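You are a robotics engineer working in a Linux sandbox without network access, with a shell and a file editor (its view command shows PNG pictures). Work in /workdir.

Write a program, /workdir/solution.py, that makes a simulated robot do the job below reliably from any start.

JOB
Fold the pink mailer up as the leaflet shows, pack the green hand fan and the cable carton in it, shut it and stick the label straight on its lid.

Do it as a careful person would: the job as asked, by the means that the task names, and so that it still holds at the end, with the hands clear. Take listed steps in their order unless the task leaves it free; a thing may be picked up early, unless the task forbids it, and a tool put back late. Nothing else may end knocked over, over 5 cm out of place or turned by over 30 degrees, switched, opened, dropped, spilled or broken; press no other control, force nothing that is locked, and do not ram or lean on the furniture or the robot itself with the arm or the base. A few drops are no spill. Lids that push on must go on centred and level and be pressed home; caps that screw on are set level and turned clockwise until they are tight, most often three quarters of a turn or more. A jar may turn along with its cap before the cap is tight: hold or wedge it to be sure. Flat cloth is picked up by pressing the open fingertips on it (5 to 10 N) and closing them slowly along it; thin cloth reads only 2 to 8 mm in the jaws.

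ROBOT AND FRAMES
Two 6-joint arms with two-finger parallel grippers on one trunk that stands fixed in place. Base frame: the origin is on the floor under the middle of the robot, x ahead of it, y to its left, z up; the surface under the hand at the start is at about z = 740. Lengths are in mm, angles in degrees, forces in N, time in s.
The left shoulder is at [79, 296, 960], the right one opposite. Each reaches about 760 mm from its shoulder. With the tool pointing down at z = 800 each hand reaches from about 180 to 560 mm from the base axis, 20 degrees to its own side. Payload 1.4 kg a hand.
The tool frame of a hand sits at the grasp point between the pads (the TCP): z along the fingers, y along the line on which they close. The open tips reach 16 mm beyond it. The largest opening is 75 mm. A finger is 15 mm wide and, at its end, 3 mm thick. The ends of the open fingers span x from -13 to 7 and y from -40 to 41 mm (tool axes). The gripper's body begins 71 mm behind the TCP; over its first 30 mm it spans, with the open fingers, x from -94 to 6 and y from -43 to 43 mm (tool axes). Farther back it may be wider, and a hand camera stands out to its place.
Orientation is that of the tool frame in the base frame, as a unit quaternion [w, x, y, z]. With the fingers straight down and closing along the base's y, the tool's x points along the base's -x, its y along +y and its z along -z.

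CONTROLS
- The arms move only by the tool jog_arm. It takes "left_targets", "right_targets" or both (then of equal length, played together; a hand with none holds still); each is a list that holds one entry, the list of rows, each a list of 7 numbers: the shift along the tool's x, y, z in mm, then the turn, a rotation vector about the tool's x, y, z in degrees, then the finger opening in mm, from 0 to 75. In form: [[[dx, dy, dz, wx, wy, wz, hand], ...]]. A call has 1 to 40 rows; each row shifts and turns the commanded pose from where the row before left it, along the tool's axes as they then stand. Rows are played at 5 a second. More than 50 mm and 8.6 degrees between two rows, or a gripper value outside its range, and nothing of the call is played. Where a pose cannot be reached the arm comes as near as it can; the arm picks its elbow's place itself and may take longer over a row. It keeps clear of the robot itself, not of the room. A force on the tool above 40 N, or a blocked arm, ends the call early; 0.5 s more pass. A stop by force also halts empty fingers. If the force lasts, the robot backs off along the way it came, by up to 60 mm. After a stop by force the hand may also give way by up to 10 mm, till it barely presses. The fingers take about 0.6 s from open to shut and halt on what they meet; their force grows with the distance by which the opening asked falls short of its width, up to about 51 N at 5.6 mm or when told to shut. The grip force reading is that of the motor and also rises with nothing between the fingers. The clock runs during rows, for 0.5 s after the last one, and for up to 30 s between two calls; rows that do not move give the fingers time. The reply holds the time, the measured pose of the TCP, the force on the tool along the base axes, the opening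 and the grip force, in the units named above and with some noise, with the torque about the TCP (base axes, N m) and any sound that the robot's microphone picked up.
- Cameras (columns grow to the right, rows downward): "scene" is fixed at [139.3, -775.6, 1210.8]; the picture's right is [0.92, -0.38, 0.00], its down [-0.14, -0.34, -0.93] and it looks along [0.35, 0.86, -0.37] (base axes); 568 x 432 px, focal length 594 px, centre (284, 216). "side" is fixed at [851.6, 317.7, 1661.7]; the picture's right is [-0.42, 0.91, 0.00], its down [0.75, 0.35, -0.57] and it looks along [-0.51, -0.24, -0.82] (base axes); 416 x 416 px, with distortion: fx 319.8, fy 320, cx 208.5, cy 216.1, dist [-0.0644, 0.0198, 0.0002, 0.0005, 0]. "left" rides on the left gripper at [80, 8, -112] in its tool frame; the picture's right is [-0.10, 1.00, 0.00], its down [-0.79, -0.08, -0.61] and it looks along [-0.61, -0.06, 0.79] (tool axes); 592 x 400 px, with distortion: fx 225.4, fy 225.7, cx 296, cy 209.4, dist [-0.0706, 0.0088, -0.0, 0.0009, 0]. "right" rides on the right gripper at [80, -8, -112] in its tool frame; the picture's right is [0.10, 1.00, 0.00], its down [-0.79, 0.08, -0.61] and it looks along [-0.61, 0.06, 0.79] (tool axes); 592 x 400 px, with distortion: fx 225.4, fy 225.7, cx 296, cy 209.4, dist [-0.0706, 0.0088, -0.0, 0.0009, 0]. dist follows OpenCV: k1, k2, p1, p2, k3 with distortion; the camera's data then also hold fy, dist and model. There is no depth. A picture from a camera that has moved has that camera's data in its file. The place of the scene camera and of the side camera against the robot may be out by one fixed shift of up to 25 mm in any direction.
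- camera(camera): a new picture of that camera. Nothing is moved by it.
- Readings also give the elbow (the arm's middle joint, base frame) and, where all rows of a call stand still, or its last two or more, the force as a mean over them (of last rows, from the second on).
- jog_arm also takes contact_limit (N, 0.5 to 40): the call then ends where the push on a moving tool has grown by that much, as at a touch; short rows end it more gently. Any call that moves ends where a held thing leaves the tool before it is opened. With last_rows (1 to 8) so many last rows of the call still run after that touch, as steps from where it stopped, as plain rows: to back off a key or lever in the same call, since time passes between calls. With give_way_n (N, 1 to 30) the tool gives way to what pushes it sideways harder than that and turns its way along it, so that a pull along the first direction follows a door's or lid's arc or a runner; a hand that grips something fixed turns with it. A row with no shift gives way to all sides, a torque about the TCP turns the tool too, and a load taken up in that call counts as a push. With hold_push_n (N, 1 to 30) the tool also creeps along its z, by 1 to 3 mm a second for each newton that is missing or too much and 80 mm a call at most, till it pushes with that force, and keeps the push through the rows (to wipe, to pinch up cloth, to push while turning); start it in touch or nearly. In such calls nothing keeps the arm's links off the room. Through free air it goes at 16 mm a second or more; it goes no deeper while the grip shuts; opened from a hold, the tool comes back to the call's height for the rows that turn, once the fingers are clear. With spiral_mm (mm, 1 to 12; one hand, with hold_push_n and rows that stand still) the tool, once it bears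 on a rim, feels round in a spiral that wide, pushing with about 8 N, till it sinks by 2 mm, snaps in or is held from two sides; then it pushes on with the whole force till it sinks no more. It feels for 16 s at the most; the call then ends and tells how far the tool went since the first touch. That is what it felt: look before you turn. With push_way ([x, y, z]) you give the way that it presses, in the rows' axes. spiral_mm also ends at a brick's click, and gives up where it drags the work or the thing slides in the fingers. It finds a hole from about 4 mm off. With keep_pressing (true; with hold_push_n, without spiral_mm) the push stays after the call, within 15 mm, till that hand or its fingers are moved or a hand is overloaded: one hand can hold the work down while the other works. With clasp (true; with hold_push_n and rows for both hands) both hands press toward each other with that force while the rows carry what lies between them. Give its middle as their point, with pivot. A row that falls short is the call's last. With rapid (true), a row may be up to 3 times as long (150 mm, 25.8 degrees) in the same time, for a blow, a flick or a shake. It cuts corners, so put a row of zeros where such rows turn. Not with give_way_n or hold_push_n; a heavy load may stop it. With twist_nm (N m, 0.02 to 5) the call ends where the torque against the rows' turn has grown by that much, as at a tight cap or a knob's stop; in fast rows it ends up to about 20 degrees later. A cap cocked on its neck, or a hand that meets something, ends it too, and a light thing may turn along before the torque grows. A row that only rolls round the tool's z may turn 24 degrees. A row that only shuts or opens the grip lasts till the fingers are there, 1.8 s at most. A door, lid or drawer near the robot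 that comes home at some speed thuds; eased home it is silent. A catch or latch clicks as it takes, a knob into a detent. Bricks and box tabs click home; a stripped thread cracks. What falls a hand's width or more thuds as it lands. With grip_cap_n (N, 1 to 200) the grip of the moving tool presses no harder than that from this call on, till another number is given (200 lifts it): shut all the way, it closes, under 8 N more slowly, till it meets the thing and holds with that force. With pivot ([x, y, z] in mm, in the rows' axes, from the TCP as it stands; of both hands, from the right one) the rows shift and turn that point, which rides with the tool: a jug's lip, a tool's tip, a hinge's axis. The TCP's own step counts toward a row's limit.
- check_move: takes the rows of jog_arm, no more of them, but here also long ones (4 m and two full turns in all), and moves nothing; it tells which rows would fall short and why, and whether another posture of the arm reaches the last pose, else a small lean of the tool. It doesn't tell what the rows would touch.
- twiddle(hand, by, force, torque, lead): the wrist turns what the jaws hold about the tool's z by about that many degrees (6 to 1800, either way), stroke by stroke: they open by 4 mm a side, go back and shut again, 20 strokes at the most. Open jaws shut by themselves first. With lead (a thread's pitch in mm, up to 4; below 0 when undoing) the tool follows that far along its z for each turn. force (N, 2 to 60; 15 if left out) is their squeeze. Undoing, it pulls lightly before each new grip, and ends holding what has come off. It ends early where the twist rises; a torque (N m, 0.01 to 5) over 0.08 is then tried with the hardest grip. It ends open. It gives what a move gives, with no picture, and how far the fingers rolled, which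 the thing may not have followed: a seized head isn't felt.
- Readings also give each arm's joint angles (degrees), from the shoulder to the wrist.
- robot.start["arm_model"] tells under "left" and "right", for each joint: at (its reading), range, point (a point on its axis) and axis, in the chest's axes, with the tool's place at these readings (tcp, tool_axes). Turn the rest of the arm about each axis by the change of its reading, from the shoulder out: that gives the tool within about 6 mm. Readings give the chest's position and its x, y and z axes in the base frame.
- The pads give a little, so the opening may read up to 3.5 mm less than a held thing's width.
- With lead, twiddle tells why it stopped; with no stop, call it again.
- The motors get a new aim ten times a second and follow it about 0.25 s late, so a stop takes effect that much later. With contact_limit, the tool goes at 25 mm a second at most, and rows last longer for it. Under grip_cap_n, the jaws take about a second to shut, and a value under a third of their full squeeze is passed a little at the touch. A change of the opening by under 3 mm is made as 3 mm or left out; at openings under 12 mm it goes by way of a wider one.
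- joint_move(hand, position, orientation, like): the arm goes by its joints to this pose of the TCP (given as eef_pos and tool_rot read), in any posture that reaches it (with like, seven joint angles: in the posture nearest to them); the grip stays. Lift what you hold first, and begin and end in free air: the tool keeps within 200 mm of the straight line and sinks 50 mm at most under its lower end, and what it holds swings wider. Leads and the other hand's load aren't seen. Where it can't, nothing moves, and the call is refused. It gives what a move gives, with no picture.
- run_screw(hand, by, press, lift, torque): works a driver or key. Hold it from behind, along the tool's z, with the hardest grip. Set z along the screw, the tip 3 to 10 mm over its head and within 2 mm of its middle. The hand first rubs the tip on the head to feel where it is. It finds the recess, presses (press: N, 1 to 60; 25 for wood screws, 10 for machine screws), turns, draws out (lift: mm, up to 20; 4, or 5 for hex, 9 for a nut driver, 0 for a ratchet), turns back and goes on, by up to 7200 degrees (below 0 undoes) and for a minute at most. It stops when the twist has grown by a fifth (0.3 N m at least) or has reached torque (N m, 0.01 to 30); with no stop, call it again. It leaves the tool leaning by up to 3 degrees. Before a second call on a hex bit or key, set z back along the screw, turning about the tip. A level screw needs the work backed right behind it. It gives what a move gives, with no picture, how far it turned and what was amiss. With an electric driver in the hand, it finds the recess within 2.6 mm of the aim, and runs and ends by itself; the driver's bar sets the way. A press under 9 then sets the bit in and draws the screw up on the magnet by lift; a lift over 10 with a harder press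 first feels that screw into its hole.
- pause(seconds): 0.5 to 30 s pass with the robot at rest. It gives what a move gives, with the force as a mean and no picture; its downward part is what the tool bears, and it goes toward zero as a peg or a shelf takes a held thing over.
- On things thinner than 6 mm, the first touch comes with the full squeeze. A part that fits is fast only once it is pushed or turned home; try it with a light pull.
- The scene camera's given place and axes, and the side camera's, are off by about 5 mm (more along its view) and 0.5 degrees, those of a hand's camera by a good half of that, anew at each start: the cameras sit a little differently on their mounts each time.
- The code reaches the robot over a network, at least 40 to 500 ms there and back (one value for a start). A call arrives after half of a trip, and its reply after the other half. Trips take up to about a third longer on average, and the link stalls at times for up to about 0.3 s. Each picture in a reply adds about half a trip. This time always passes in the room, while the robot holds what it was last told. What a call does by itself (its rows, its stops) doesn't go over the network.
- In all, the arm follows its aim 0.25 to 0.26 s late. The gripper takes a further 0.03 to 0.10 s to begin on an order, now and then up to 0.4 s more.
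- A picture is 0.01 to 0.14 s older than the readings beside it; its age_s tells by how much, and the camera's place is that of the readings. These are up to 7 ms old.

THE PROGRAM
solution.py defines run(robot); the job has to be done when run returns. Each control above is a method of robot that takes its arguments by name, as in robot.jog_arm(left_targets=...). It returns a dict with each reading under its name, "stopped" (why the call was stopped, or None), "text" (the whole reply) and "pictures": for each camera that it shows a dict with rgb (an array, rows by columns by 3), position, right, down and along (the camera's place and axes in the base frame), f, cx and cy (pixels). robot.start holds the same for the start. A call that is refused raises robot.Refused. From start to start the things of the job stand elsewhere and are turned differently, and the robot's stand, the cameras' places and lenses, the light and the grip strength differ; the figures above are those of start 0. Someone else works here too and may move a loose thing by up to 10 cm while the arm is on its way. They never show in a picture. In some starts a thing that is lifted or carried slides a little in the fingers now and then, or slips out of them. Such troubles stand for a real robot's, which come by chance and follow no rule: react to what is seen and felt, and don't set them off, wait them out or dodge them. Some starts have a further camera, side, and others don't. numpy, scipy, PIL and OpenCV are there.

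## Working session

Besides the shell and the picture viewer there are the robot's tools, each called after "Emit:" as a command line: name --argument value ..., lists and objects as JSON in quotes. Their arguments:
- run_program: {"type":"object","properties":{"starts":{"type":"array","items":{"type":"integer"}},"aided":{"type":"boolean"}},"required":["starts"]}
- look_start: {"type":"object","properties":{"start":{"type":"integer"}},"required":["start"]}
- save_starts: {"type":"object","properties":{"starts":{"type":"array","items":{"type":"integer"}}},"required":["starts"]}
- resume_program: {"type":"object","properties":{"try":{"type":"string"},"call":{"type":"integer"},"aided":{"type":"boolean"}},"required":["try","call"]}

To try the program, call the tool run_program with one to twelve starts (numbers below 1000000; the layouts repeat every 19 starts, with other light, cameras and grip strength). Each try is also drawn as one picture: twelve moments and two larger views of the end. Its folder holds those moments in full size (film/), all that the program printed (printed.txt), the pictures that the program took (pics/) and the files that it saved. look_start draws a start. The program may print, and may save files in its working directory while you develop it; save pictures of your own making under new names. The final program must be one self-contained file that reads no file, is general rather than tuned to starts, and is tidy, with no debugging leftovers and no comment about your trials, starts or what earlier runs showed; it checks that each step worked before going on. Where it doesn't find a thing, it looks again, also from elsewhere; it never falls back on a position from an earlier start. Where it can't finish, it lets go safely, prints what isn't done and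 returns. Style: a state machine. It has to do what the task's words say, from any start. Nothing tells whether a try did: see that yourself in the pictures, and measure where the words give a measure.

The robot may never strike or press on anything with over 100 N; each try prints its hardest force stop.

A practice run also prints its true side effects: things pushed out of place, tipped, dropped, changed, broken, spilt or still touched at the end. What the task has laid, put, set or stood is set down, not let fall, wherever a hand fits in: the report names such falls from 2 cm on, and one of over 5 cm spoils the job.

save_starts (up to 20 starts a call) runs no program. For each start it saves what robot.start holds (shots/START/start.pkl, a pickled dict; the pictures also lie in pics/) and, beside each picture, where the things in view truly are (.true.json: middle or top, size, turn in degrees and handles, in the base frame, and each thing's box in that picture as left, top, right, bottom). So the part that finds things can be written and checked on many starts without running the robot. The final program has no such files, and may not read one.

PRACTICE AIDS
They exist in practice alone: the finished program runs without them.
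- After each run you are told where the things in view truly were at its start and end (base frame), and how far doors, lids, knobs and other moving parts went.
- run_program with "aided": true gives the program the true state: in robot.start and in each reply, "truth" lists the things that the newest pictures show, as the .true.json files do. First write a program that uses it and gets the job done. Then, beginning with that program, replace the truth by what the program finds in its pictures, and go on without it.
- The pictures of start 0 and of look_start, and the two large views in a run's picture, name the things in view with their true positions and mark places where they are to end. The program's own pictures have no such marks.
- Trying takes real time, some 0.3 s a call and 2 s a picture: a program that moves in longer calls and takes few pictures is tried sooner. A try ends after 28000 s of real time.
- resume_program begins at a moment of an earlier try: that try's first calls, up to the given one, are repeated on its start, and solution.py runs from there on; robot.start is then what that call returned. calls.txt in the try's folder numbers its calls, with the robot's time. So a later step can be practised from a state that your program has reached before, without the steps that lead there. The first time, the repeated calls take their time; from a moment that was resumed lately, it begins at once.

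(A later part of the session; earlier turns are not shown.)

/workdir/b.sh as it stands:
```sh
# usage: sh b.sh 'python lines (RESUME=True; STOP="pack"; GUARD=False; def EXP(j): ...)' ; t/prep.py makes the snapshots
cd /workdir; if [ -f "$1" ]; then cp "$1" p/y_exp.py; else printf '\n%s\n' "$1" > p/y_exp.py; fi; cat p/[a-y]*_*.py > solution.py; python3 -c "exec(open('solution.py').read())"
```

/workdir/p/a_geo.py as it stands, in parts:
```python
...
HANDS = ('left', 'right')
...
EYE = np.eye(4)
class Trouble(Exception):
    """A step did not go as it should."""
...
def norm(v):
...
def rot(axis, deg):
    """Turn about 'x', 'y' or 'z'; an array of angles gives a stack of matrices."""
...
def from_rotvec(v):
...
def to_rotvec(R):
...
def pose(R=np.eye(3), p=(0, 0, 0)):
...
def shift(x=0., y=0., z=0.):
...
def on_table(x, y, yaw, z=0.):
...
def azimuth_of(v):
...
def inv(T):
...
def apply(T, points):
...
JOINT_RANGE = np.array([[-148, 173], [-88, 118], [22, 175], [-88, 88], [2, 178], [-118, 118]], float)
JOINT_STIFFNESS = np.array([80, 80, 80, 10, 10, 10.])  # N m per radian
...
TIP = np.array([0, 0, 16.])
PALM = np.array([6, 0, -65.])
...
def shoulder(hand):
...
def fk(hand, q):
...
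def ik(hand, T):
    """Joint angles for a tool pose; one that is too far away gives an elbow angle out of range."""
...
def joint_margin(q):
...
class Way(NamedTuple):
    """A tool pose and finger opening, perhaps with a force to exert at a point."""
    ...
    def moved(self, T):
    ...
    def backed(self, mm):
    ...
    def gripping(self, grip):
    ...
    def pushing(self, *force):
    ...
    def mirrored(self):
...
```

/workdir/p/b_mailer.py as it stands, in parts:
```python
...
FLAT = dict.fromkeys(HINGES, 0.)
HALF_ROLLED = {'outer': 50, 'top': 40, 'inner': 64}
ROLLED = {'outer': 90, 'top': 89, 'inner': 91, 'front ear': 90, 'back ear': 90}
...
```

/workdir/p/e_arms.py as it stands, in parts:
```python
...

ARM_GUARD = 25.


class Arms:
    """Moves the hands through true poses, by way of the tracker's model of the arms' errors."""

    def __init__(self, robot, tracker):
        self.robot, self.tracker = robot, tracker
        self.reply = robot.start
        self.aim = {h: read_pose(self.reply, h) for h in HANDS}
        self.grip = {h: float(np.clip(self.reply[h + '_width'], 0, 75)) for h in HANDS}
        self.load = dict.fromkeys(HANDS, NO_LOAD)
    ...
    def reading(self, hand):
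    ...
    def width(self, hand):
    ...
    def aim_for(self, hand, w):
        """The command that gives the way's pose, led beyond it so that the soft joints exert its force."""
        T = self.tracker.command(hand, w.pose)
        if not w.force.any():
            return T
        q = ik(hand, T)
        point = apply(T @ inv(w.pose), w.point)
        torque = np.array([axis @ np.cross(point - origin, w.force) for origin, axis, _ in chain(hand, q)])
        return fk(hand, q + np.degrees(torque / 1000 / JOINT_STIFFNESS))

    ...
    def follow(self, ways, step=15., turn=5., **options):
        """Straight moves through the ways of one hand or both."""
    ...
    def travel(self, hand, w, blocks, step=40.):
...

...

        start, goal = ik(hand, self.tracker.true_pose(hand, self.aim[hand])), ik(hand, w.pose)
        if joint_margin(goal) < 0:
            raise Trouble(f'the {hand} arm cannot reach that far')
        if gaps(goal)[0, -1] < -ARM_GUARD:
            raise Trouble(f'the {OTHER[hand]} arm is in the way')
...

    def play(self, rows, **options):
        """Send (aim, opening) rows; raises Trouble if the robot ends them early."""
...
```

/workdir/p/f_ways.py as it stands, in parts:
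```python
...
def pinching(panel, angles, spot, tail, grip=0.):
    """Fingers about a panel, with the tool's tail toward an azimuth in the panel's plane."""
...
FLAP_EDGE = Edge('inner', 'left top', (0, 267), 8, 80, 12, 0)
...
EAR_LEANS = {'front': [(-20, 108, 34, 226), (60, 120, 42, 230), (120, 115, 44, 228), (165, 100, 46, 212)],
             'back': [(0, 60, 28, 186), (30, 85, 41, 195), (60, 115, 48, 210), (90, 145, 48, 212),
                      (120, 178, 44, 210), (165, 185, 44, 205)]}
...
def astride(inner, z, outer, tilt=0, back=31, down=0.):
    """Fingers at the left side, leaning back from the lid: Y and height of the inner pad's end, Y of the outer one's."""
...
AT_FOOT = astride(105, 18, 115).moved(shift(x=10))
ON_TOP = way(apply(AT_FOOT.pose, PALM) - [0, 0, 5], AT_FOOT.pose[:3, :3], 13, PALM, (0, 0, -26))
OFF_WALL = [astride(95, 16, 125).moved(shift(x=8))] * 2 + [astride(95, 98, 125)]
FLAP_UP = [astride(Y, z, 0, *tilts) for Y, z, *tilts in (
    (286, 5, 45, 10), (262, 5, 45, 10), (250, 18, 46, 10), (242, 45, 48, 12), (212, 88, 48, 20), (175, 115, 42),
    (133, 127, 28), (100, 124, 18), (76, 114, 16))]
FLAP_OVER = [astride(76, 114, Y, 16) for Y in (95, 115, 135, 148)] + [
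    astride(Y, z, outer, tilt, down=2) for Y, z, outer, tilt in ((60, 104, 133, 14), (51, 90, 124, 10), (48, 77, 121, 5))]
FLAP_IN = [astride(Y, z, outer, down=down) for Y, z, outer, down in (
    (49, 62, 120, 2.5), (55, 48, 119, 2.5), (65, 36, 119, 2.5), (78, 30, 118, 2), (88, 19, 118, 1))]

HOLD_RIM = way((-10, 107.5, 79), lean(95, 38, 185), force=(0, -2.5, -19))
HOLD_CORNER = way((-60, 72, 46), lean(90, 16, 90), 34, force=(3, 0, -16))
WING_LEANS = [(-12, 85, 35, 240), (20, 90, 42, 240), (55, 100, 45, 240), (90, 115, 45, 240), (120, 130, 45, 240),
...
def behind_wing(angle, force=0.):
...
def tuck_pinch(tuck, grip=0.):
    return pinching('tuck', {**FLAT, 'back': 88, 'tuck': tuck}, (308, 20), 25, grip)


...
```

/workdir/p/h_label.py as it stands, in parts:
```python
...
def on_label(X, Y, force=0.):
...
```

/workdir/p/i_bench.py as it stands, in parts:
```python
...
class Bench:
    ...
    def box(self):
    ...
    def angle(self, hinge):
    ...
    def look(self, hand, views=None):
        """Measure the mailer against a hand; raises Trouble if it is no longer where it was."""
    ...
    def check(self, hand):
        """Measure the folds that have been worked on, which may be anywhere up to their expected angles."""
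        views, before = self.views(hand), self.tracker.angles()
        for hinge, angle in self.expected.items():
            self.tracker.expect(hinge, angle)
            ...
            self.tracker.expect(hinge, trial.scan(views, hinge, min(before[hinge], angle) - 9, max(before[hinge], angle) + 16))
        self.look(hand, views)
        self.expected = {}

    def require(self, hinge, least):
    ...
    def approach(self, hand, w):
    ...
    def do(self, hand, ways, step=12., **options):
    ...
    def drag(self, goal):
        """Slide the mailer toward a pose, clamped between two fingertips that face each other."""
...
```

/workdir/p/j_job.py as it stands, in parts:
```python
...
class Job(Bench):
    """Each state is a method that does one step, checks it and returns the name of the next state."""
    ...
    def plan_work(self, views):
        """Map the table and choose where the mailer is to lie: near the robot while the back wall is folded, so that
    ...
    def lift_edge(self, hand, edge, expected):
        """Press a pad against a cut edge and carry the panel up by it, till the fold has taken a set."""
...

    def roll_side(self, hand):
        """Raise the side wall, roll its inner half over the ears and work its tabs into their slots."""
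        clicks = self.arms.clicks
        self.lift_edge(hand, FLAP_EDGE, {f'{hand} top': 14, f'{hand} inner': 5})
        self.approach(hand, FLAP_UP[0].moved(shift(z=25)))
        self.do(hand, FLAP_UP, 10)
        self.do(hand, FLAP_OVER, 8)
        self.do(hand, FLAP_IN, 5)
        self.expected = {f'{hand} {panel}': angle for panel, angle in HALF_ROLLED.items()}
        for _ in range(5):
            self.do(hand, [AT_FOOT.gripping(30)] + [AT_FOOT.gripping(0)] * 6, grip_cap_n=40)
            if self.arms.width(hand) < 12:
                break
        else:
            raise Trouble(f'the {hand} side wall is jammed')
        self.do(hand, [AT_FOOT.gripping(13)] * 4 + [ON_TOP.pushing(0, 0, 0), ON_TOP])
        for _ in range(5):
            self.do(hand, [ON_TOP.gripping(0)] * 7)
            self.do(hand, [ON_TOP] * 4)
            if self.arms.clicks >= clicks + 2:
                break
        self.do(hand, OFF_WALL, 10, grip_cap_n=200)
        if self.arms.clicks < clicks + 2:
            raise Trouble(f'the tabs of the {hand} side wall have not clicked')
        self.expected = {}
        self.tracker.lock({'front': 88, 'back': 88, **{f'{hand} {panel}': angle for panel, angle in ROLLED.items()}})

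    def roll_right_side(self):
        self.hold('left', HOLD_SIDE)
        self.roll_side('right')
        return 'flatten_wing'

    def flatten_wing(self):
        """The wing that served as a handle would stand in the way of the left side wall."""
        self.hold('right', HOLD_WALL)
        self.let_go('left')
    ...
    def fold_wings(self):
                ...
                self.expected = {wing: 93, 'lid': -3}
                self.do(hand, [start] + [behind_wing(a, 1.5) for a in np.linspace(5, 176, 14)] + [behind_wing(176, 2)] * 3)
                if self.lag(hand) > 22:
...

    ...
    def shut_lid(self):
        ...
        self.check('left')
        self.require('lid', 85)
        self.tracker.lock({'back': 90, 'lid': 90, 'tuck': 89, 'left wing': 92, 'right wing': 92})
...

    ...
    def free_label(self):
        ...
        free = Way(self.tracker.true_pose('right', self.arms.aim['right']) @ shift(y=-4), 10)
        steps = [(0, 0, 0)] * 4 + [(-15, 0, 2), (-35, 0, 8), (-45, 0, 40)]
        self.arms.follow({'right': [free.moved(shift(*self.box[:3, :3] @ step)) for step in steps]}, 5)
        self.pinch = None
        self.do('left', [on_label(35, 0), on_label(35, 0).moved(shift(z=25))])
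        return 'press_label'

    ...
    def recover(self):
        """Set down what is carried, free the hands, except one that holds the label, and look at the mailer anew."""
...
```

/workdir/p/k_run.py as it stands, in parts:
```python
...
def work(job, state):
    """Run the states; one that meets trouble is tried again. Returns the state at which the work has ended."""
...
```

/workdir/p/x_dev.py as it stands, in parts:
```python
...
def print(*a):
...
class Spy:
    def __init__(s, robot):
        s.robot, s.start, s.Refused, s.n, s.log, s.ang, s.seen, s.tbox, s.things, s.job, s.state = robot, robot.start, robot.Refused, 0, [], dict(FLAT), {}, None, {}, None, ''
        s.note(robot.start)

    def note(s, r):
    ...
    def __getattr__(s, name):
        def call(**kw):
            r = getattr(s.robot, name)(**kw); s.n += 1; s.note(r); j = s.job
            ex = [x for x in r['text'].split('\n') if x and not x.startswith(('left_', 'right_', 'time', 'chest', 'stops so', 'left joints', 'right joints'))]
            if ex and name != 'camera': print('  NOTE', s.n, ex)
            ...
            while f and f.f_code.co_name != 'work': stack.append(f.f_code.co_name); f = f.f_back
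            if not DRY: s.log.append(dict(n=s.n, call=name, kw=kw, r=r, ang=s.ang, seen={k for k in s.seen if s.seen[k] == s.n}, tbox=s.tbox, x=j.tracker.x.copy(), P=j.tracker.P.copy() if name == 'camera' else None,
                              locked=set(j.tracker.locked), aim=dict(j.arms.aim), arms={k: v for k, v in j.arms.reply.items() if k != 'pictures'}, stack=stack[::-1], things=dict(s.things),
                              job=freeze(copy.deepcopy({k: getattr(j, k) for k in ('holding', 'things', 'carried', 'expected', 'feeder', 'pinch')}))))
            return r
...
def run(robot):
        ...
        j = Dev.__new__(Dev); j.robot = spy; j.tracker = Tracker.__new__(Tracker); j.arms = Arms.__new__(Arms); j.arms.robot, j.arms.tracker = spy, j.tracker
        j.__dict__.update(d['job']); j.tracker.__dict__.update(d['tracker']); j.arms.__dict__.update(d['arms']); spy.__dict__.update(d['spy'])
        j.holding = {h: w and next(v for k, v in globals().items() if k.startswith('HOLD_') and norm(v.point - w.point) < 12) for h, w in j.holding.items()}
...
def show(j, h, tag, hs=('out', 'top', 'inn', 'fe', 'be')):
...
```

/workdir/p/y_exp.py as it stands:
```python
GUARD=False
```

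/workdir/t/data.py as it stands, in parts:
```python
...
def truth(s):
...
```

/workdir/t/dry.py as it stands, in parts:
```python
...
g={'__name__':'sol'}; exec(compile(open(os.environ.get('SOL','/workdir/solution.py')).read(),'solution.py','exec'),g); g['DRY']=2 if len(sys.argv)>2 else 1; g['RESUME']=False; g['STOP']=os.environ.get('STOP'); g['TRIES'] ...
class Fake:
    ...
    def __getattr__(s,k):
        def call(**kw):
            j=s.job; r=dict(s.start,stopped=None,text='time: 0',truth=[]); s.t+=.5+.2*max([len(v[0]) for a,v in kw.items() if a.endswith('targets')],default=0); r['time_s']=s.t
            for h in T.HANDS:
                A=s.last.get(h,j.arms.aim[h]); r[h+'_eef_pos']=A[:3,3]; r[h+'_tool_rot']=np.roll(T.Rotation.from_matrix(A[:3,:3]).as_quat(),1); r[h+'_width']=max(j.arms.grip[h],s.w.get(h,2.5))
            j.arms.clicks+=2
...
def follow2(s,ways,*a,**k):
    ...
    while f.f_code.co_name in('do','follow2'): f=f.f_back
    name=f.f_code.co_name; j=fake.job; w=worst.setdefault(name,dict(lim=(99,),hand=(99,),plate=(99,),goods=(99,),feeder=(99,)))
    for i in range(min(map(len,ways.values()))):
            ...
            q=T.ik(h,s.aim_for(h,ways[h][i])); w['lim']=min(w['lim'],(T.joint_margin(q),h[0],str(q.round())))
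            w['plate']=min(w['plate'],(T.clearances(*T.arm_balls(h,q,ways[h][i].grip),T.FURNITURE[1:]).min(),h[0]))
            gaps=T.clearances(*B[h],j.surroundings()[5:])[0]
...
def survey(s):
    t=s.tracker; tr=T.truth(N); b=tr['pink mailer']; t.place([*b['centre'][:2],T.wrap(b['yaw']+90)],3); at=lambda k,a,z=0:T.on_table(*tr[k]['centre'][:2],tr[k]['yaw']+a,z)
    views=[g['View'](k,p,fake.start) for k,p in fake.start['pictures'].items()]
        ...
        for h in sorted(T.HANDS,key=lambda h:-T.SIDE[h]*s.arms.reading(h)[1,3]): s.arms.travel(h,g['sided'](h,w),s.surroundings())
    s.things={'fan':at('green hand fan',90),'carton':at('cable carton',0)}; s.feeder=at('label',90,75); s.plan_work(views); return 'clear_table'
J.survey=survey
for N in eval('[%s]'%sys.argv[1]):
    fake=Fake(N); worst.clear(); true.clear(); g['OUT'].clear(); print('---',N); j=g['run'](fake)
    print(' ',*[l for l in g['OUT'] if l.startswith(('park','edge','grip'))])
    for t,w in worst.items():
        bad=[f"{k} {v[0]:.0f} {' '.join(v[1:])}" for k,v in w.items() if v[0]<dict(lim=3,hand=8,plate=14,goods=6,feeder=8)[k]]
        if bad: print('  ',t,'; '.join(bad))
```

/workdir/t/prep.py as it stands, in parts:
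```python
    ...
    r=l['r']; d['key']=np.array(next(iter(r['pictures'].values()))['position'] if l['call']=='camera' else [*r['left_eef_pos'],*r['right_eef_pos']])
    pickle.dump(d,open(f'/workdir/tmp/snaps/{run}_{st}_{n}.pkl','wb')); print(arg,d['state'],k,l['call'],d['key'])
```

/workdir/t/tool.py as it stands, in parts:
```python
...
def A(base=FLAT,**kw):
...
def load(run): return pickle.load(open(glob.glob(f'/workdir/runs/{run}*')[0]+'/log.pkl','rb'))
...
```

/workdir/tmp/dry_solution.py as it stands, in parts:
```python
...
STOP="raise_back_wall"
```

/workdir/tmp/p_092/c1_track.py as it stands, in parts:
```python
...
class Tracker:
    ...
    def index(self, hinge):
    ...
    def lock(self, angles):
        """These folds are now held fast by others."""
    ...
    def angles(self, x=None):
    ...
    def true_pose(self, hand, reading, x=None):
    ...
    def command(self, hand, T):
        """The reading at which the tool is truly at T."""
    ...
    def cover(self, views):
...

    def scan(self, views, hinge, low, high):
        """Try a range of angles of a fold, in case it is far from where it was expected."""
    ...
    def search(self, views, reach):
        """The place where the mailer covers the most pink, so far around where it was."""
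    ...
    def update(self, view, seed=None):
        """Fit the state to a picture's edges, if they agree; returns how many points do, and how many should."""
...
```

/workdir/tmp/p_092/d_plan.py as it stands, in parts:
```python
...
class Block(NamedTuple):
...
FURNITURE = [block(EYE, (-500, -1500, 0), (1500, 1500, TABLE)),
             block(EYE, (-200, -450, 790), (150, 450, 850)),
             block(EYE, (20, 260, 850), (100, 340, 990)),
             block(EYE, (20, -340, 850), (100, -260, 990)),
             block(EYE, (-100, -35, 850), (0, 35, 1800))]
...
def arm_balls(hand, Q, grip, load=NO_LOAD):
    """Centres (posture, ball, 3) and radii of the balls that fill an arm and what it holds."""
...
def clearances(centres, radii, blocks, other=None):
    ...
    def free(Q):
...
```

```bash
cd /workdir; cp -r p tmp/p_097; python3 - <<'E'
import re
def sub(f,a,b,n=1):
    s=open(f).read(); assert s.count(a)>=1,(f,a); open(f,'w').write(s.replace(a,b) if n==0 else s.replace(a,b,n))
f='p/e_arms.py'; s=open(f).read()
i=s.index('    def play(self')
s=s[:i]+'''    def targets(self, rows):
        """The rows as the robot takes them: each is a step from the one before."""
        def step(A, B, grip):
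            D = inv(A) @ B
            return [*map(float, D[:3, 3]), *map(float, to_rotvec(D[:3, :3])), float(grip)]
        return {h + '_targets': [[step(A, B, grip) for (A, _), (B, grip) in zip([(self.aim[h], 0), *rows[h]], rows[h])]] for h in rows}

    def playable(self, rows):
        """The rows, but those that come too near the robot's body moved forward; raises Trouble if some still fall short."""
        for _ in range(5):
            text = self.robot.check_move(**self.targets(rows))['text']
            short = re.findall(r'(left|right) hand would fall short: row ([\\d, ]+)', text)
            if not short:
                return rows
            if "robot's body" not in text:
                break
            for hand, numbers in short:
                first, *_, last = 2 * [int(number) for number in re.findall(r'\\d+', numbers)]
                rows = {**rows, hand: [(shift(x=6 * (first <= i <= last)) @ T, grip) for i, (T, grip) in enumerate(rows.get(hand, ()), 1)]}
        raise Trouble(f'the move cannot be made: {text}')

    def play(self, rows, **options):
        """Send (aim, opening) rows; raises Trouble if the robot ends them early."""
        while all(rows.values()):
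            part = self.playable({h: rows[h][:40] for h in rows})
            self.reply = self.robot.jog_arm(**self.targets(part), **options)
            self.clicks += self.reply['text'].count('click')
            stop = self.reply['stopped'] or self.reply['text'] * ('out of reach' in self.reply['text'])
            last = re.search(r'row (\\d+)', stop)
            done = int(last[1]) if last else 40
            for hand in part:
                self.aim[hand], self.grip[hand] = part[hand][:done][-1]
            if self.reply['stopped']:
                meant, self.aim = self.aim, {h: self.reading(h) for h in HANDS}
                if 'held thing left' not in stop or any(len(self.load[h]) for h in rows):
                    raise Trouble(f'the move was stopped: {stop}')
                self.play(self.rows({h: [(meant[h], self.grip[h])] for h in HANDS}))
            elif stop:
                raise Trouble('the move has fallen short')
            rows = {h: rows[h][done:] for h in rows}
'''
s=s.replace('''ARM_GUARD = 25.

''','''ARM_GUARD = 25.


def within_reach(hand, T):
    """The pose, if need be leaned back toward the shoulder about the fingertips."""
    tip = apply(T, TIP)
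    axis = rot('z', azimuth_of(tip - shoulder(hand)))[:, 1]
    leaned = (shift(*tip) @ pose(from_rotvec(-deg * axis)) @ shift(*-tip) @ T for deg in range(13))
    return next((U for U in leaned if joint_margin(ik(hand, U)) > 2), T)

''')
s=s.replace('''        T = self.tracker.command(hand, w.pose)
        if not w.force.any():
            return T
        q = ik(hand, T)''','''        T = within_reach(hand, self.tracker.command(hand, w.pose))
        if not w.force.any():
            return T
        q = ik(hand, T)''')
s=s.replace("        return fk(hand, q + np.degrees(torque / 1000 / JOINT_STIFFNESS))","        return fk(hand, np.clip(q + np.degrees(torque / 1000 / JOINT_STIFFNESS), *JOINT_RANGE.T))")
s=s.replace('''        start, goal = ik(hand, self.tracker.true_pose(hand, self.aim[hand])), ik(hand, w.pose)
        if joint_margin(goal) < 0:
            raise Trouble(f'the {hand} arm cannot reach that far')
''','''        end = self.aim_for(hand, Way(w.pose))
        if joint_margin(ik(hand, end)) < 0:
            raise Trouble(f'the {hand} arm cannot reach that far')
        start, goal = (ik(hand, self.tracker.true_pose(hand, T)) for T in (self.aim[hand], end))
''')
open(f,'w').write(s)
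sub('p/f_ways.py',"'back': [(0, 60, 28, 186), (30, 85, 41, 195),","'back': [(0, 92, 35, 192), (30, 100, 44, 198),")
sub('p/f_ways.py',"\nHOLD_RIM =","""FLAP_BACK = [astride(*key) for key in ((112, 104, 178, 33), (82, 101, 148, 30), (58, 92, 128, 18))] + FLAP_OVER[-1:]

HOLD_RIM =""")
sub('p/b_mailer.py',"HALF_ROLLED = {'outer': 50, 'top': 40, 'inner': 64}","RAISED = {'outer': 45, 'top': 18, 'inner': 9}\nHALF_ROLLED = {'outer': 50, 'top': 40, 'inner': 68}")
f='p/j_job.py'; s=open(f).read()
i=s.index('    def roll_side'); k=s.index('    def roll_right_side')
s=s[:i]+'''    def roll_side(self, hand):
        """Raise the side wall, roll its inner half over the ears and work its tabs into their slots."""
        raised, half_rolled, rolled = ({f'{hand} {panel}': angle for panel, angle in shape.items()} for shape in (RAISED, HALF_ROLLED, ROLLED))
        if self.angle(f'{hand} outer') < 78:
            clicks = self.arms.clicks
            if self.angle(f'{hand} top') + self.angle(f'{hand} inner') < 70:
                self.lift_edge(hand, FLAP_EDGE, {f'{hand} top': 14, f'{hand} inner': 5})
                strokes = [(FLAP_UP, 10), (FLAP_OVER, 8), (FLAP_IN, 5)]
            else:
                strokes = [(FLAP_BACK, 6), (FLAP_IN, 5)]
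            self.approach(hand, strokes[0][0][0].moved(shift(z=25)))
            self.expected, self.otherwise = half_rolled, [raised, rolled]
            for ways, step in strokes:
                self.do(hand, ways, step)
            self.lock_side(hand, clicks + 2)
            if self.arms.clicks < clicks + 2:
                raise Trouble(f'the tabs of the {hand} side wall have not clicked')
        self.expected, self.otherwise = {}, []
        self.tracker.lock({'front': 88, 'back': 88, **rolled})

    def lock_side(self, hand, clicks):
        """Squeeze the wall's halves together, and bear down on its top ever harder while the fingers shut and slacken."""
        for _ in range(5):
            self.do(hand, [AT_FOOT.gripping(30)] + [AT_FOOT.gripping(0)] * 6, grip_cap_n=40)
            if self.arms.width(hand) < 12:
                self.do(hand, [AT_FOOT.gripping(13)] * 4 + [ON_TOP])
                for force in (24, 27, 30, 32, 34, 34, 34):
                    self.do(hand, [ON_TOP.pushing(.1 * force, 0, -force)] * 4)
                    if self.arms.clicks >= clicks:
                        break
                    self.do(hand, [ON_TOP.pushing(.1 * force, 0, -force).gripping(0)] * 7)
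                break
        self.do(hand, OFF_WALL, 10, grip_cap_n=200)

'''+s[k:]
s=s.replace("[behind_wing(a, 1.5) for a in np.linspace(5, 176, 14)]","[behind_wing(a, np.interp(a, [5, 60, 120, 176], [1.5, 4, 4, 2])) for a in np.linspace(5, 176, 14)]\n                        ")
s=s.replace("                         + [behind_wing(176, 2)] * 3)","                        + [behind_wing(176, 2)] * 3)")
s=s.replace("self.require('lid', 85)","self.require('lid', 76)")
s=s.replace('''        steps = [(0, 0, 0)] * 4 + [(-15, 0, 2), (-35, 0, 8), (-45, 0, 40)]
        self.arms.follow({'right': [free.moved(shift(*self.box[:3, :3] @ step)) for step in steps]}, 5)
        self.pinch = None
        self.do('left', [on_label(35, 0), on_label(35, 0).moved(shift(z=25))])
''','''        for steps in ([(0, 0, 0)] * 4, [(-15, 0, 2), (-40, 0, 8)]):
            self.arms.follow({'right': [free.moved(shift(*self.box[:3, :3] @ step)) for step in steps]}, 5)
        self.pinch = None
        self.do('left', [on_label(35, 0), on_label(35, 0).moved(shift(z=40))])
        self.arms.follow({'right': [free.moved(shift(*self.box[:3, :3] @ (-45, 0, 35)))]})
''')
open(f,'w').write(s)
sub('p/f_ways.py',"13, PALM, (0, 0, -26))","13, PALM)")
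f='p/i_bench.py'
sub(f,"        self.expected = {}\n\n    @property","        self.expected, self.otherwise = {}, []\n\n    @property")
sub(f,'''        """Measure the folds that have been worked on, which may be anywhere up to their expected angles."""
        views, before = self.views(hand), self.tracker.angles()
''','''        """Measure the folds that have been worked on: they may be anywhere up to their expected angles, or stand otherwise."""
        views, before = self.views(hand), self.tracker.angles()
        if self.otherwise:
            self.expected = self.tracker.choose(views, [self.expected, *self.otherwise, {h: before[h] for h in self.expected}])
            before = {**before, **self.expected}
''')
sub(f,"        self.look(hand, views)\n        self.expected = {}","        self.look(hand, views)\n        self.expected, self.otherwise = {}, []")
sub('p/c1_track.py','''    def scan(self''','''    def choose(self, views, options):
        """Which of some sets of fold angles lets the mailer cover the most pink."""
        covered = self.cover(views)
        return max(options, key=lambda angles: covered(np.r_[self.x[:self.FOLDS.start], list({**self.angles(), **angles}.values())]))

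    def scan(self''')
sub('p/x_dev.py',"'carried', 'expected', 'feeder'","'carried', 'expected', 'otherwise', 'feeder'")
sub('p/x_dev.py',"        j.__dict__.update(d['job']);","        j.otherwise = []; j.__dict__.update(d['job']);")
sub('p/x_dev.py',"            r = getattr(s.robot, name)(**kw); s.n += 1; s.note(r); j = s.job\n","""            r = getattr(s.robot, name)(**kw); j = s.job
            if name == 'check_move':
                s.checks += 1
                if 'every row' not in r['text']: print('  NOTE check', s.n, r['text'][:230])
                return r
            s.n += 1; s.note(r)
""")
sub('p/x_dev.py',"        s.note(robot.start)\n","        s.checks = 0; s.note(robot.start)\n")
sub('p/x_dev.py',"s.log.append(dict(n=s.n, ","s.log.append(dict(n=s.n, number=s.n + s.checks, ")
E
grep -n "aim=dict" p/x_dev.py | cut -c1-200
cd t; cat > o32.py <<'E'
from v import *
BOXES=[on_table(x,y,a) for x in (362,388) for y in (5,60,125) for a in (-3,3)]
for tail in (25,35,45,55,65):
    out=[]
    for tuck in (0,20,40,60,80):
        w=pinching('tuck', {**FLAT, 'back': 88, 'tuck': tuck}, (308, 20), tail, 0); ws=[w]+([w.moved(shift(y=100))] if tuck==0 else [w.backed(50)] if tuck==40 else [])
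        Q=np.array([ik('left',u.moved(B).pose) for B in BOXES for u in ws]); B=BOXES[0]
        c=clearances(*arm_balls('left',ik('left',w.moved(B).pose),0),[],arm_balls('right',ik('right',HOLD_RIM.mirrored().moved(B).pose),0)).min()
        out.append(f"{joint_margin(Q).min():.0f}/q1 {Q[:,1].max():.0f}/{c:.0f}")
    print(tail,out)
E
python3 o32.py
```

```text
54:                              locked=set(j.tracker.locked), aim=dict(j.arms.aim), arms={k: v for k, v in j.arms.reply.items() if k != 'pictures'}, stack=stack[::-1], things=dict(s.things),
25 ['-17/q1 59/145', '38/q1 23/140', '44/q1 9/138', '24/q1 6/120', '6/q1 18/103']
35 ['-3/q1 43/149', '41/q1 19/147', '38/q1 5/143', '21/q1 3/136', '4/q1 16/120']
45 ['-5/q1 37/149', '39/q1 16/147', '32/q1 4/142', '19/q1 2/137', '3/q1 15/132']
55 ['-10/q1 39/150', '35/q1 15/147', '24/q1 4/142', '18/q1 3/136', '4/q1 17/131']
65 ['-19/q1 44/149', '23/q1 15/147', '10/q1 7/143', '19/q1 7/136', '7/q1 19/131']
```

```bash
cd /workdir/t; sed -i "s/print(arg,d\['state'\],k,l\['call'\],d\['key'\])/print(arg,d['state'],k,l['call'],'CALL',l.get('number',n))/" prep.py; sed -n 31,36p ../p/b_mailer.py; cat > o32.py <<'E'
from v import *
BOXES=[on_table(x,y,a) for x in (362,388) for y in (5,60,125) for a in (-3,3)]
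for tail in (30,40,50):
  for Y in (20,50,70):
   for rest in (0,12):
    out=[]
    for tuck,m in ((rest,EYE),(rest,shift(y=80)),(40,EYE),(80,EYE)):
        w=pinching('tuck', {**FLAT, 'back': 88, 'tuck': tuck}, (308, Y), tail, 0).moved(m)
        Q=np.array([ik('left',w.moved(B).pose) for B in BOXES]); q=Q[joint_margin(Q).argmin()]
        out.append(f"{joint_margin(Q).min():.0f}"+(str(q.round()) if joint_margin(q)<4 else ''))
    print(tail,Y,rest,*out)
E
python3 o32.py
```

```text
    add('tuck', 'lid', (256.5, 0), (0, -1),
        both([(256.5, 97.6), (305, 97.6), (314, 95.8), (320, 91.5), (324, 85.5), (325.8, 77)]), (11,))
    ear = [(64.3, 110), (64.3, 164), (67, 167), (118.5, 167), (132, 143), (134.5, 110)]
    wing = [(139, 102), (139.5, 112), (143, 122), (154.6, 139.3), (174.3, 156.7), (191, 168),
            (228.5, 168), (250, 102)]
    outer = [(-63.2, 113.3), (-63.2, 188.3), (63.2, 188.3), (63.2, 113.3)]
30 20 0 4[ 30.  49.  34.  84.  63. -59.] -0[  5.  34.  59.  88.  60. -88.] 44 4
30 20 12 27 20 44 4
30 50 0 4[ 12.  34.  59.  84.  60. -80.] -3[  1.  35.  58.  91.  60. -93.] 39 1[ 30.  -5. 174. -68.  92. -84.]
30 50 12 25 17 39 1[ 30.  -5. 174. -68.  92. -84.]
30 70 0 2[  9.  33.  60.  86.  60. -83.] -5[ -2.  36.  56.  93.  60. -96.] 36 -1[ 24.  -8. 176. -67.  87. -85.]
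30 70 12 23 15 36 -1[ 24.  -8. 176. -67.  87. -85.]
40 20 0 10 -1[  1.  34.  61.  89.  50. -93.] 40 3[ 29.  -1. 172. -72.  81. -84.]
40 20 12 30 19 40 3[ 29.  -1. 172. -72.  81. -84.]
40 50 0 6 -5[ -3.  36.  58.  93.  51. -98.] 35 0[ 20.  -5. 175. -71.  73. -85.]
40 50 12 26 14 35 0[ 20.  -5. 175. -71.  73. -85.]
40 70 0 3[  5.  33.  63.  85.  50. -87.] -9[  -6.   38.   55.   97.   51. -102.] 31 -1[ 14.  -7. 176. -69.  66. -86.]
40 70 12 23 11 31 -1[ 14.  -7. 176. -69.  66. -86.]
50 20 0 13 -3[ -3.  36.  62.  91.  41. -99.] 37 3[ 20.   1. 172. -75.  62. -85.]
50 20 12 32 15 37 3[ 20.   1. 172. -75.  62. -85.]
50 50 0 7 -9[  -7.   39.   57.   97.   41. -105.] 30 1[ 11.  -1. 174. -73.  53. -87.]
50 50 12 26 9 30 1[ 11.  -1. 174. -73.  53. -87.]
50 70 0 3[  1.  33.  65.  85.  40. -92.] -14[  -9.   41.   53.  102.   42. -109.] 25 0[  4.  -3. 175. -71.  47. -88.]
50 70 12 22 4 25 0[  4.  -3. 175. -71.  47. -88.]
```

```bash
cd /workdir; sed -i "s/(308, 20), 25, grip)/(308, 20), 30, grip)/" p/f_ways.py; python3 - <<'E'
s=open('t/dry.py').read()
s=s.replace("        def call(**kw):\n            j=s.job;","        def call(**kw):\n            if k=='check_move': return dict(text='every row is in reach')\n            j=s.job;")
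s=s.replace("A=s.last.get(h,j.arms.aim[h]);","A=j.arms.aim[h]\n                for x in kw.get(h+'_targets',[[]])[0]: A=A@T.pose(T.from_rotvec(x[3:6]),x[:3])\n                A=s.last.get(h,A); gr=kw[h+'_targets'][0][-1][6] if h+'_targets' in kw else j.arms.grip[h];")
s=s.replace("max(j.arms.grip[h],s.w.get(h,2.5))","max(gr,s.w.get(h,2.5))")
s=s.replace("goods=(99,),feeder=(99,)))","goods=(99,),feeder=(99,),q1=(99,),lean=(99,)))")
s=s.replace("            w['plate']=","            w['q1']=min(w['q1'],(74-q[1],h[0])); C=s.tracker.command(h,ways[h][i].pose); w['lean']=min(w['lean'],(-T.norm(T.to_rotvec((T.inv(C)@g['within_reach'](h,C))[:3,:3])),h[0]))\n            w['plate']=")
s=s.replace("dict(lim=3,hand=8,plate=14,goods=6,feeder=8)","dict(lim=1,hand=5,plate=8,goods=6,feeder=8,q1=0,lean=-.5)")
s=s.replace("    t=s.tracker; tr=T.truth(N);","    t=s.tracker; rng=np.random.default_rng(N+RAND); tr=T.truth(N);")
s=s.replace("s.plan_work(views); return 'clear_table'","s.plan_work(views)\n    if RAND:\n        for h in T.HANDS: t.x[t.ERRORS[h]]+=rng.normal(0,1,21)*np.sqrt(np.diag(t.P))[t.ERRORS[h]]\n    s.rng=rng; return 'clear_table'")
s=s.replace("J.survey=survey","""J.survey=survey; RAND=int(os.environ.get('RAND',0)); drag=J.drag
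def drag2(s,goal):
    drag(s,goal)
    if RAND: s.tracker.x[s.tracker.BOX]+=s.rng.uniform(-1,1,3)*[8,8,3]
J.drag=drag2""")
open('t/dry.py','w').write(s)
E
sh b.sh 'GUARD=False'; (RAND=100 python3 t/dry.py 0,1,2,3,4,5,6,7,8,9 > tmp/d1.txt 2>&1 &) ; RAND=200 python3 t/dry.py 10,11,12,13,14,15,16,17,18 > tmp/d2.txt 2>&1; sleep 45; cat tmp/d1.txt tmp/d2.txt | cut -c1-230
```

```text
--- 0
done press_label t=631 0 troubles
  edge 128.0 [array([320.,  10.]), array([320.,  10.]), array([371.,  80.])] park fan [230. 420.] 90 43.6772 grip (32, 0) [369.2  73.5] 3
   hold plate 8 r
   roll_side feeder -1 r
--- 1
done press_label t=647 0 troubles
  edge 168.0 [array([320.,  10.]), array([320.,  10.]), array([371., 110.])] park carton [230. 400.] -90 38.2 park fan [530. 480.] 60 26.2344 grip (38, 0) [364.5 105.5] 1
   pick q1 -3 l; lean -1 l
   put q1 -3 l; lean -1 l
   lift_edge q1 -3 l; lean -1 l
   crease_back_wall q1 -1 l
--- 2
done press_label t=649 0 troubles
  edge 116.0 [array([320.,  10.]), array([320.,  10.]), array([371.,  10.])] park fan [230. 400.] 90 43.6772 park carton [530. 360.] -150 36.0372 grip (32, 0) [368.8  11. ] 2
--- 3
done press_label t=653 0 troubles
  edge 168.0 [array([320.,  10.]), array([320.,  10.]), array([371.,  80.])] park fan [510. 520.] 0 34.38 park carton [330. 520.] 30 36.6832 grip (38, -36) [372.6   1.6] 11
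--- 4
done press_label t=647 0 troubles
  edge 152.0 [array([320.,  10.]), array([320.,  10.]), array([371.,  10.])] park carton [250. 440.] -90 36.6832 park fan [490. 440.] -30 42.02 grip (32, 0) [368.6   8. ] 1
--- 5
done press_label t=684 0 troubles
  edge 264.0 [array([320.,  10.]), array([374.,  10.]), array([371.,  10.])] park fan [510. 420.] 120 36.6832 park carton [350. 460.] 180 38.2 grip (32, 0) [375.8   2.5] 2
--- 6
done press_label t=676 0 troubles
  edge 272.0 [array([320.,  10.]), array([382.,  10.]), array([371.,  10.])] park carton [590. 380.] 0 47.4972 park fan [430. 460.] 0 26.2344 grip (32, -6) [376.9  17.9] -2
   pull q1 -6 l
--- 7
done press_label t=652 0 troubles
  edge 68.0 [array([320.,  10.]), array([320.,  10.]), array([371.,  10.])] park fan [570. 400.] 120 20.2516 park carton [230. 360.] -90 38.2 grip (32, 0) [368.6   5.9] 1
   pick q1 -1 l
--- 8
done press_label t=636 0 troubles
  edge 168.0 [array([320.,  10.]), array([320.,  10.]), array([371.,  10.])] park fan [310. 460.] 30 38.846 park carton [530. 360.] -150 36.0372 grip (32, 0) [365.  17.] 3
--- 9
done press_label t=649 0 troubles
  edge 136.0 [array([320.,  10.]), array([320.,  10.]), array([371.,  80.])] park fan [270. 480.] 60 38.3404 park carton [530. 420.] -120 43.8176 grip (32, -24) [403.1  85.3] 10
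--- 10
done press_label t=682 0 troubles
  edge 272.0 [array([320.,  10.]), array([382.,  10.]), array([371.,  10.])] park fan [530. 420.] -30 41.5144 park carton [370. 460.] 0 26.74 grip (32, -18) [376.   12.2] 0
   pull q1 -17 l; lean -2 l
   drag plate 6 r
   hold plate 2 r
   lift_edge q1 -2 l; lean -1 l
   lock_side plate 6 r
   free_label plate 2 r
--- 11
done press_label t=641 0 troubles
  edge 172.0 [array([320.,  10.]), array([320.,  10.]), array([371.,  10.])] park fan [450. 460.] 0 42.1604 park carton [610. 400.] 60 45.84 grip (32, -24) [376.9   9. ] -1
   free_label lean -1 r
--- 12
done press_label t=656 0 troubles
  edge 148.0 [array([320.,  10.]), array([320.,  10.]), array([371.,  60.])] park fan [230. 400.] 90 34.38 park carton [530. 400.] 60 43.8176 grip (26, -12) [368.   61.3] -3
   crease_front_wall plate 7 l
--- 13
done press_label t=646 0 troubles
  edge 144.0 [array([320.,  10.]), array([320.,  10.]), array([371.,  10.])] park fan [510. 420.] -30 34.38 park carton [230. 360.] -90 38.2 grip (32, 0) [363.5  14. ] 1
--- 14
done press_label t=649 0 troubles
  edge 116.0 [array([320.,  10.]), array([320.,  10.]), array([371.,  40.])] park fan [250. 440.] 60 42.02 park carton [510. 400.] 90 41.5144 grip (32, 0) [365.   47.5] -1
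   drag q1 -1 r
--- 15
done press_label t=645 0 troubles
  edge 220.0 [array([320.,  10.]), array([330.,  10.]), array([371.,  10.])] park carton [510. 380.] -90 38.2 park fan [350. 440.] 0 3.82 grip (32, 0) [368.3  11. ] -2
   hold plate -7 r
   let_go plate 3 r
   roll_side plate 5 r; goods -2 l
   lock_side plate -3 r
--- 16
done press_label t=655 0 troubles
  edge 132.0 [array([320.,  10.]), array([320.,  10.]), array([371.,  40.])] park carton [230. 380.] 90 39.8572 park fan [550. 420.] 60 41.5144 grip (32, -6) [371.9  37.2] 2
   put lean -1 l
--- 17
done press_label t=671 0 troubles
  edge 232.0 [array([320.,  10.]), array([342.,  10.]), array([371., 110.])] park fan [510. 500.] 90 38.2 park carton [370. 560.] 0 42.02 grip (32, 0) [370.1 108.2] -3
   pick q1 -3 l; lean -1 l
   free_label plate 3 r
--- 18
done press_label t=642 0 troubles
  edge 180.0 [array([320.,  10.]), array([320.,  10.]), array([371.,  80.])] park fan [270. 480.] 60 38.2 park carton [550. 420.] -150 43.8176 grip (32, 0) [376.6  78.9] 0
```

```bash
cd /workdir/t; python3 prep.py 097:61:187; cat > ../tmp/e1.py <<'E'

RESUME=True; GUARD=False
def EXP(j):
    h='right'; show(j,h,'start')
    j.do(h, [AT_FOOT.gripping(13)] * 4 + [ON_TOP])
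    for force in (24, 27, 30, 32, 34, 34, 34):
        j.do(h, [ON_TOP.pushing(.1 * force, 0, -force)] * 4); show(j,h,f'push{force}',('out','top','inn','front','back'))
        if j.arms.clicks >= 2: break
        j.do(h, [ON_TOP.pushing(.1 * force, 0, -force).gripping(0)] * 7); show(j,h,'shut',('out','top','inn','front','back'))
    j.do(h, OFF_WALL, 10, grip_cap_n=200); show(j,h,'off')
    r=j.robot.check_move(right_targets=[[[0,0,0,0,0,0,20]]*3+[[30,0,-10,0,0,0,20]]*12+[[-30,0,10,0,0,0,20]]*12],left_targets=[[[0,0,0,0,0,0,0]]*27]); builtins.print({k:v for k,v in r.items() if k not in('truth','pictures')})
    return 'done'
E
cd ..; sh b.sh tmp/e1.py
```

```text
097:61:187 roll_right_side 171 jog_arm CALL 187
```

Emit:
resume_program --try "097_start61" --call 187 --aided true

```text
start 61: the program ran to its end; ended at 389 s after 19 calls; force stops 0; side effects: mb left side is still touched; picture: runs/098_start61/film.png
truly, at the start (base frame, mm): pink mailer middle [395.0, -92.0, 741.0], turned -120.0 degrees; green hand fan middle [449.0, 422.0, 761.0], turned -127.0 degrees; pink mailer inside top [399.0, -94.0, 743.0], turned -120.0 degrees; cable carton middle [436.0, 246.0, 749.0], turned -107.0 degrees; label middle [497.0, -419.0, 815.0], turned -99.0 degrees; pink mailer left front ear middle [379.0, 76.0, 741.0], turned to -0.0 degrees (shut 90.0, open 0.0); pink mailer left wall top middle [491.0, 75.0, 741.0], turned to 0.0 degrees (shut 90.0, open 0.0); pink mailer left inner wall middle [511.0, 110.0, 741.0], turned to 0.0 degrees (shut 90.0, open 0.0); pink mailer left outer wall middle [471.0, 39.0, 741.0], turned to 0.0 degrees (shut 90.0, open 0.0); pink mailer right front ear middle [242.0, -162.0, 741.0], turned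 to -0.0 degrees (shut 90.0, open 0.0); pink mailer right outer wall middle [320.0, -222.0, 741.0], turned to -0.0 degrees (shut 90.0, open 0.0); pink mailer front wall middle [310.0, -42.0, 741.0], turned to 0.0 degrees (shut 90.0, open 0.0); pink mailer right wall top middle [300.0, -258.0, 741.0], turned to 0.0 degrees (shut 90.0, open 0.0); pink mailer right inner wall middle [280.0, -293.0, 741.0], turned to 0.0 degrees (shut 90.0, open 0.0); pink mailer right back ear middle [412.0, -260.0, 741.0], turned to 0.0 degrees (shut 90.0, open 0.0); pink mailer back wall middle [481.0, -141.0, 741.0], turned to -0.0 degrees (shut 90.0, open 0.0)
truly, at the end (base frame, mm): pink mailer middle [375.0, 12.0, 742.0], turned -91.0 degrees; green hand fan middle [423.0, 462.0, 761.0], turned -91.0 degrees; pink mailer inside top [379.0, 12.0, 743.0], turned -91.0 degrees; cable carton middle [605.0, 444.0, 749.0], turned 149.0 degrees; label middle [497.0, -419.0, 815.0], turned -99.0 degrees; pink mailer left outer wall middle [377.0, 163.0, 741.0], turned to -0.1 degrees (shut 90.0, open 0.0); pink mailer right wall top middle [374.0, -98.0, 817.0], turned to 80.4 degrees (shut 90.0, open 0.0); pink mailer left wall top middle [378.0, 204.0, 741.0], turned to 0.7 degrees (shut 90.0, open 0.0); pink mailer left front ear middle [309.0, 150.0, 777.0], turned to -9.1 degrees (shut 90.0, open 0.0); pink mailer right inner wall middle [374.0, -94.0, 781.0], turned to 99.0 degrees (shut 90.0, open 0.0); pink mailer right front ear middle [339.0, -98.0, 779.0], turned to 89.5 degrees (shut 90.0, open 0.0); pink mailer left inner wall middle [378.0, 244.0, 742.0], turned to -0.0 degrees (shut 90.0, open 0.0); pink mailer right outer wall middle [374.0, -101.0, 779.0], turned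 to 89.7 degrees (shut 90.0, open 0.0); pink mailer right back ear middle [410.0, -98.0, 779.0], turned to 89.5 degrees (shut 90.0, open 0.0); pink mailer right lid wing middle [441.0, -119.0, 876.0], turned to 0.2 degrees (shut 90.0, open 0.0); pink mailer left back ear middle [445.0, 149.0, 777.0], turned to -9.6 degrees (shut 90.0, open 0.0)
truly, parts that move: pink mailer left front ear turns from 90 (shut) to 0 (open) degrees: -0 at the start, -24.3 to -0 on the way, -9.1 at the end; pink mailer left wall top turns from 90 (shut) to 0 (open) degrees: 0 at the start, 0 to 0.7 on the way, 0.7 at the end; pink mailer left inner wall turns from 90 (shut) to 0 (open) degrees: 0 at the start, -0.1 to 0 on the way, -0 at the end; pink mailer left outer wall turns from 90 (shut) to 0 (open) degrees: 0 at the start, -0.1 to 0.5 on the way, -0.1 at the end; pink mailer right front ear turns from 90 (shut) to 0 (open) degrees: -0 at the start, -24.3 to 149.3 on the way, 89.5 at the end; pink mailer right outer wall turns from 90 (shut) to 0 (open) degrees: -0 at the start, -0.1 to 91.2 on the way, 89.7 at the end; pink mailer front wall turns from 90 (shut) to 0 (open) degrees: 0 at the start, 0 to 146.9 on the way, 83.4 at the end; pink mailer right wall top turns from 90 (shut) to 0 (open) degrees: 0 at the start, 0 to 80.4 on the way, 80.4 at the end
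{'stopped': None, 'text': "right hand would fall short: row 8, 9, 10, 11, 12, 13, 14, 15 (row 8: the arm would meet the robot's body; short by 13.0 mm and 0.0 degrees; another posture of the arm reaches the last pose)", 'right hand would fall short': "row 8, 9, 10, 11, 12, 13, 14, 15 (row 8: the arm would meet the robot's body; short by 13.0 mm and 0.0 degrees; another posture of the arm reaches the last pose)"}
done  t=389 0 troubles
```

```bash
cd /workdir; cat $(ls -d runs/* | tail -1)/dev.txt | cut -c1-260
```

```text
from /workdir/tmp/snaps/097_61_187.pkl 0.28
187 start    out=90? top=58? inn=122? fe=90? be=90? tip[  -2 -112   23] w8.3 F[-4 -3  4] box375,12,-1  
189 push24   out=90 top=59 inn=117 front=82 back=81? tip[  -2 -111   12] w13.0 F[-2  1 23] box375,12,-1  
190 shut     out=90 top=62 inn=117 front=82 back=81? tip[  -2 -113   12] w8.3 F[-3 -2 24] box375,12,-1  
191 push27   out=90 top=65 inn=111 front=82 back=81? tip[  -3 -112   11] w13.5 F[-2  1 25] box375,12,-1  
192 shut     out=90 top=67 inn=113 front=83 back=81? tip[  -2 -113   11] w8.6 F[-2 -1 26] box375,12,-1  
193 push30   out=90 top=70 inn=108 front=83 back=81? tip[  -4 -114    8] w12.5 F[-3  2 28] box375,12,-1  
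194 shut     out=90 top=71 inn=109 front=83 back=81? tip[  -4 -115    7] w8.6 F[-3  0 27] box375,12,-1  
  NOTE 195 ['heard: click, click']
195 push32   out=90 top=80 inn=99 front=83 back=81? tip[  -5 -115    6] w12.5 F[-2  2 26] box375,12,-1  2
196 off      out=90 top=80 inn=99 fe=90 be=90 tip[ -11 -110   94] w30.4 F[ 0 -1 -1] box375,12,-1  2
  NOTE check 196 right hand would fall short: row 8, 9, 10, 11, 12, 13, 14, 15 (row 8: the arm would meet the robot's body; short by 13.0 mm and 0.0 degrees; another posture of the arm reaches the last pose)
#196 end front=85/83 back=83/81? Lfe=-7/-9 Lbe=-10/-10 Lwin=24/24? Rfe=77/90 Rbe=78/90 Rout=0/90 Rtop=17/80 Rinn=1/99 box[375.  12.  -1.] err[-0.9  0.5  0.1]
fan[ 40. 451.  21.] yaw-90 tilt4 carton[222. 436.   9.] yaw150 tilt0 label[ 130. -429.   75.] yaw-98 tilt0
```

```bash
cd /workdir; python3 - <<'E'
def sub(f,a,b):
    s=open(f).read(); assert s.count(a)==1,(f,a); open(f,'w').write(s.replace(a,b))
sub('p/e_arms.py','''            short = re.findall(r'(left|right) hand would fall short: row ([\\d, ]+)', text)
            if not short:
                return rows
            if "robot's body" not in text:
                break
            for hand, numbers in short:
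                first, *_, last = 2 * [int(number) for number in re.findall(r'\\d+', numbers)]
                rows = {**rows, hand: [(shift(x=6 * (first <= i <= last)) @ T, grip) for i, (T, grip) in enumerate(rows.get(hand, ()), 1)]}
''','''            short = re.search(r'(left|right) hand would fall short: row (\\d+)', text)
            if not short:
                return rows
            hand, row = short[1], int(short[2]) - 1
            if hand not in rows or "robot's body" not in text:
                break
            gaps = clearances(*arm_balls(hand, [ik(hand, T) for T, _ in rows[hand]], 40), FURNITURE[1:]).min(1)
            steps = np.clip(gaps[row] + 6 - gaps, 0, 16)
            rows = {**rows, hand: [(shift(x=step) @ T, grip) for step, (T, grip) in zip(steps, rows[hand])]}
''')
sub('p/j_job.py','''                for force in (24, 27, 30, 32, 34, 34, 34):
                    self.do(hand, [ON_TOP.pushing(.1 * force, 0, -force)] * 4)
                    if self.arms.clicks >= clicks:
                        break
                    self.do(hand, [ON_TOP.pushing(.1 * force, 0, -force).gripping(0)] * 7)
                break
''','''                for force in (25, 29, 32, 34, 35, 35, 35):
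                    clicked, push = self.arms.clicks >= clicks, ON_TOP.pushing(.1 * force, 0, -force)
                    self.do(hand, [push] * 3 + [push.gripping(0)] * 7 + [push] * 4)
                    if clicked:
                        break
                break
''')
E
cat > tmp/e1.py <<'E'

RESUME=True; GUARD=False; STOP='pack'
def EXP(j):
    h='right'; j.do(h, OFF_WALL, 10, grip_cap_n=200); show(j,h,'off')
    S=[{f'{h} {p}': a for p,a in s.items()} for s in (RAISED,HALF_ROLLED,ROLLED)]; j.expected,j.otherwise=S[1],[S[0],S[2]]
    j.recover()
    do=j.do
    def do2(hand,ways,*a,**k):
        if ways is FLAP_BACK:
            for w in ways: do(hand,[w],*a,**k); show(j,hand,'back')
        else: do(hand,ways,*a,**k); show(j,hand,'do')
    j.do=do2; Job.roll_right_side(j); del j.do
    return work(j,'flatten_wing')
E
sh b.sh tmp/e1.py
```

```text
(no output)
```

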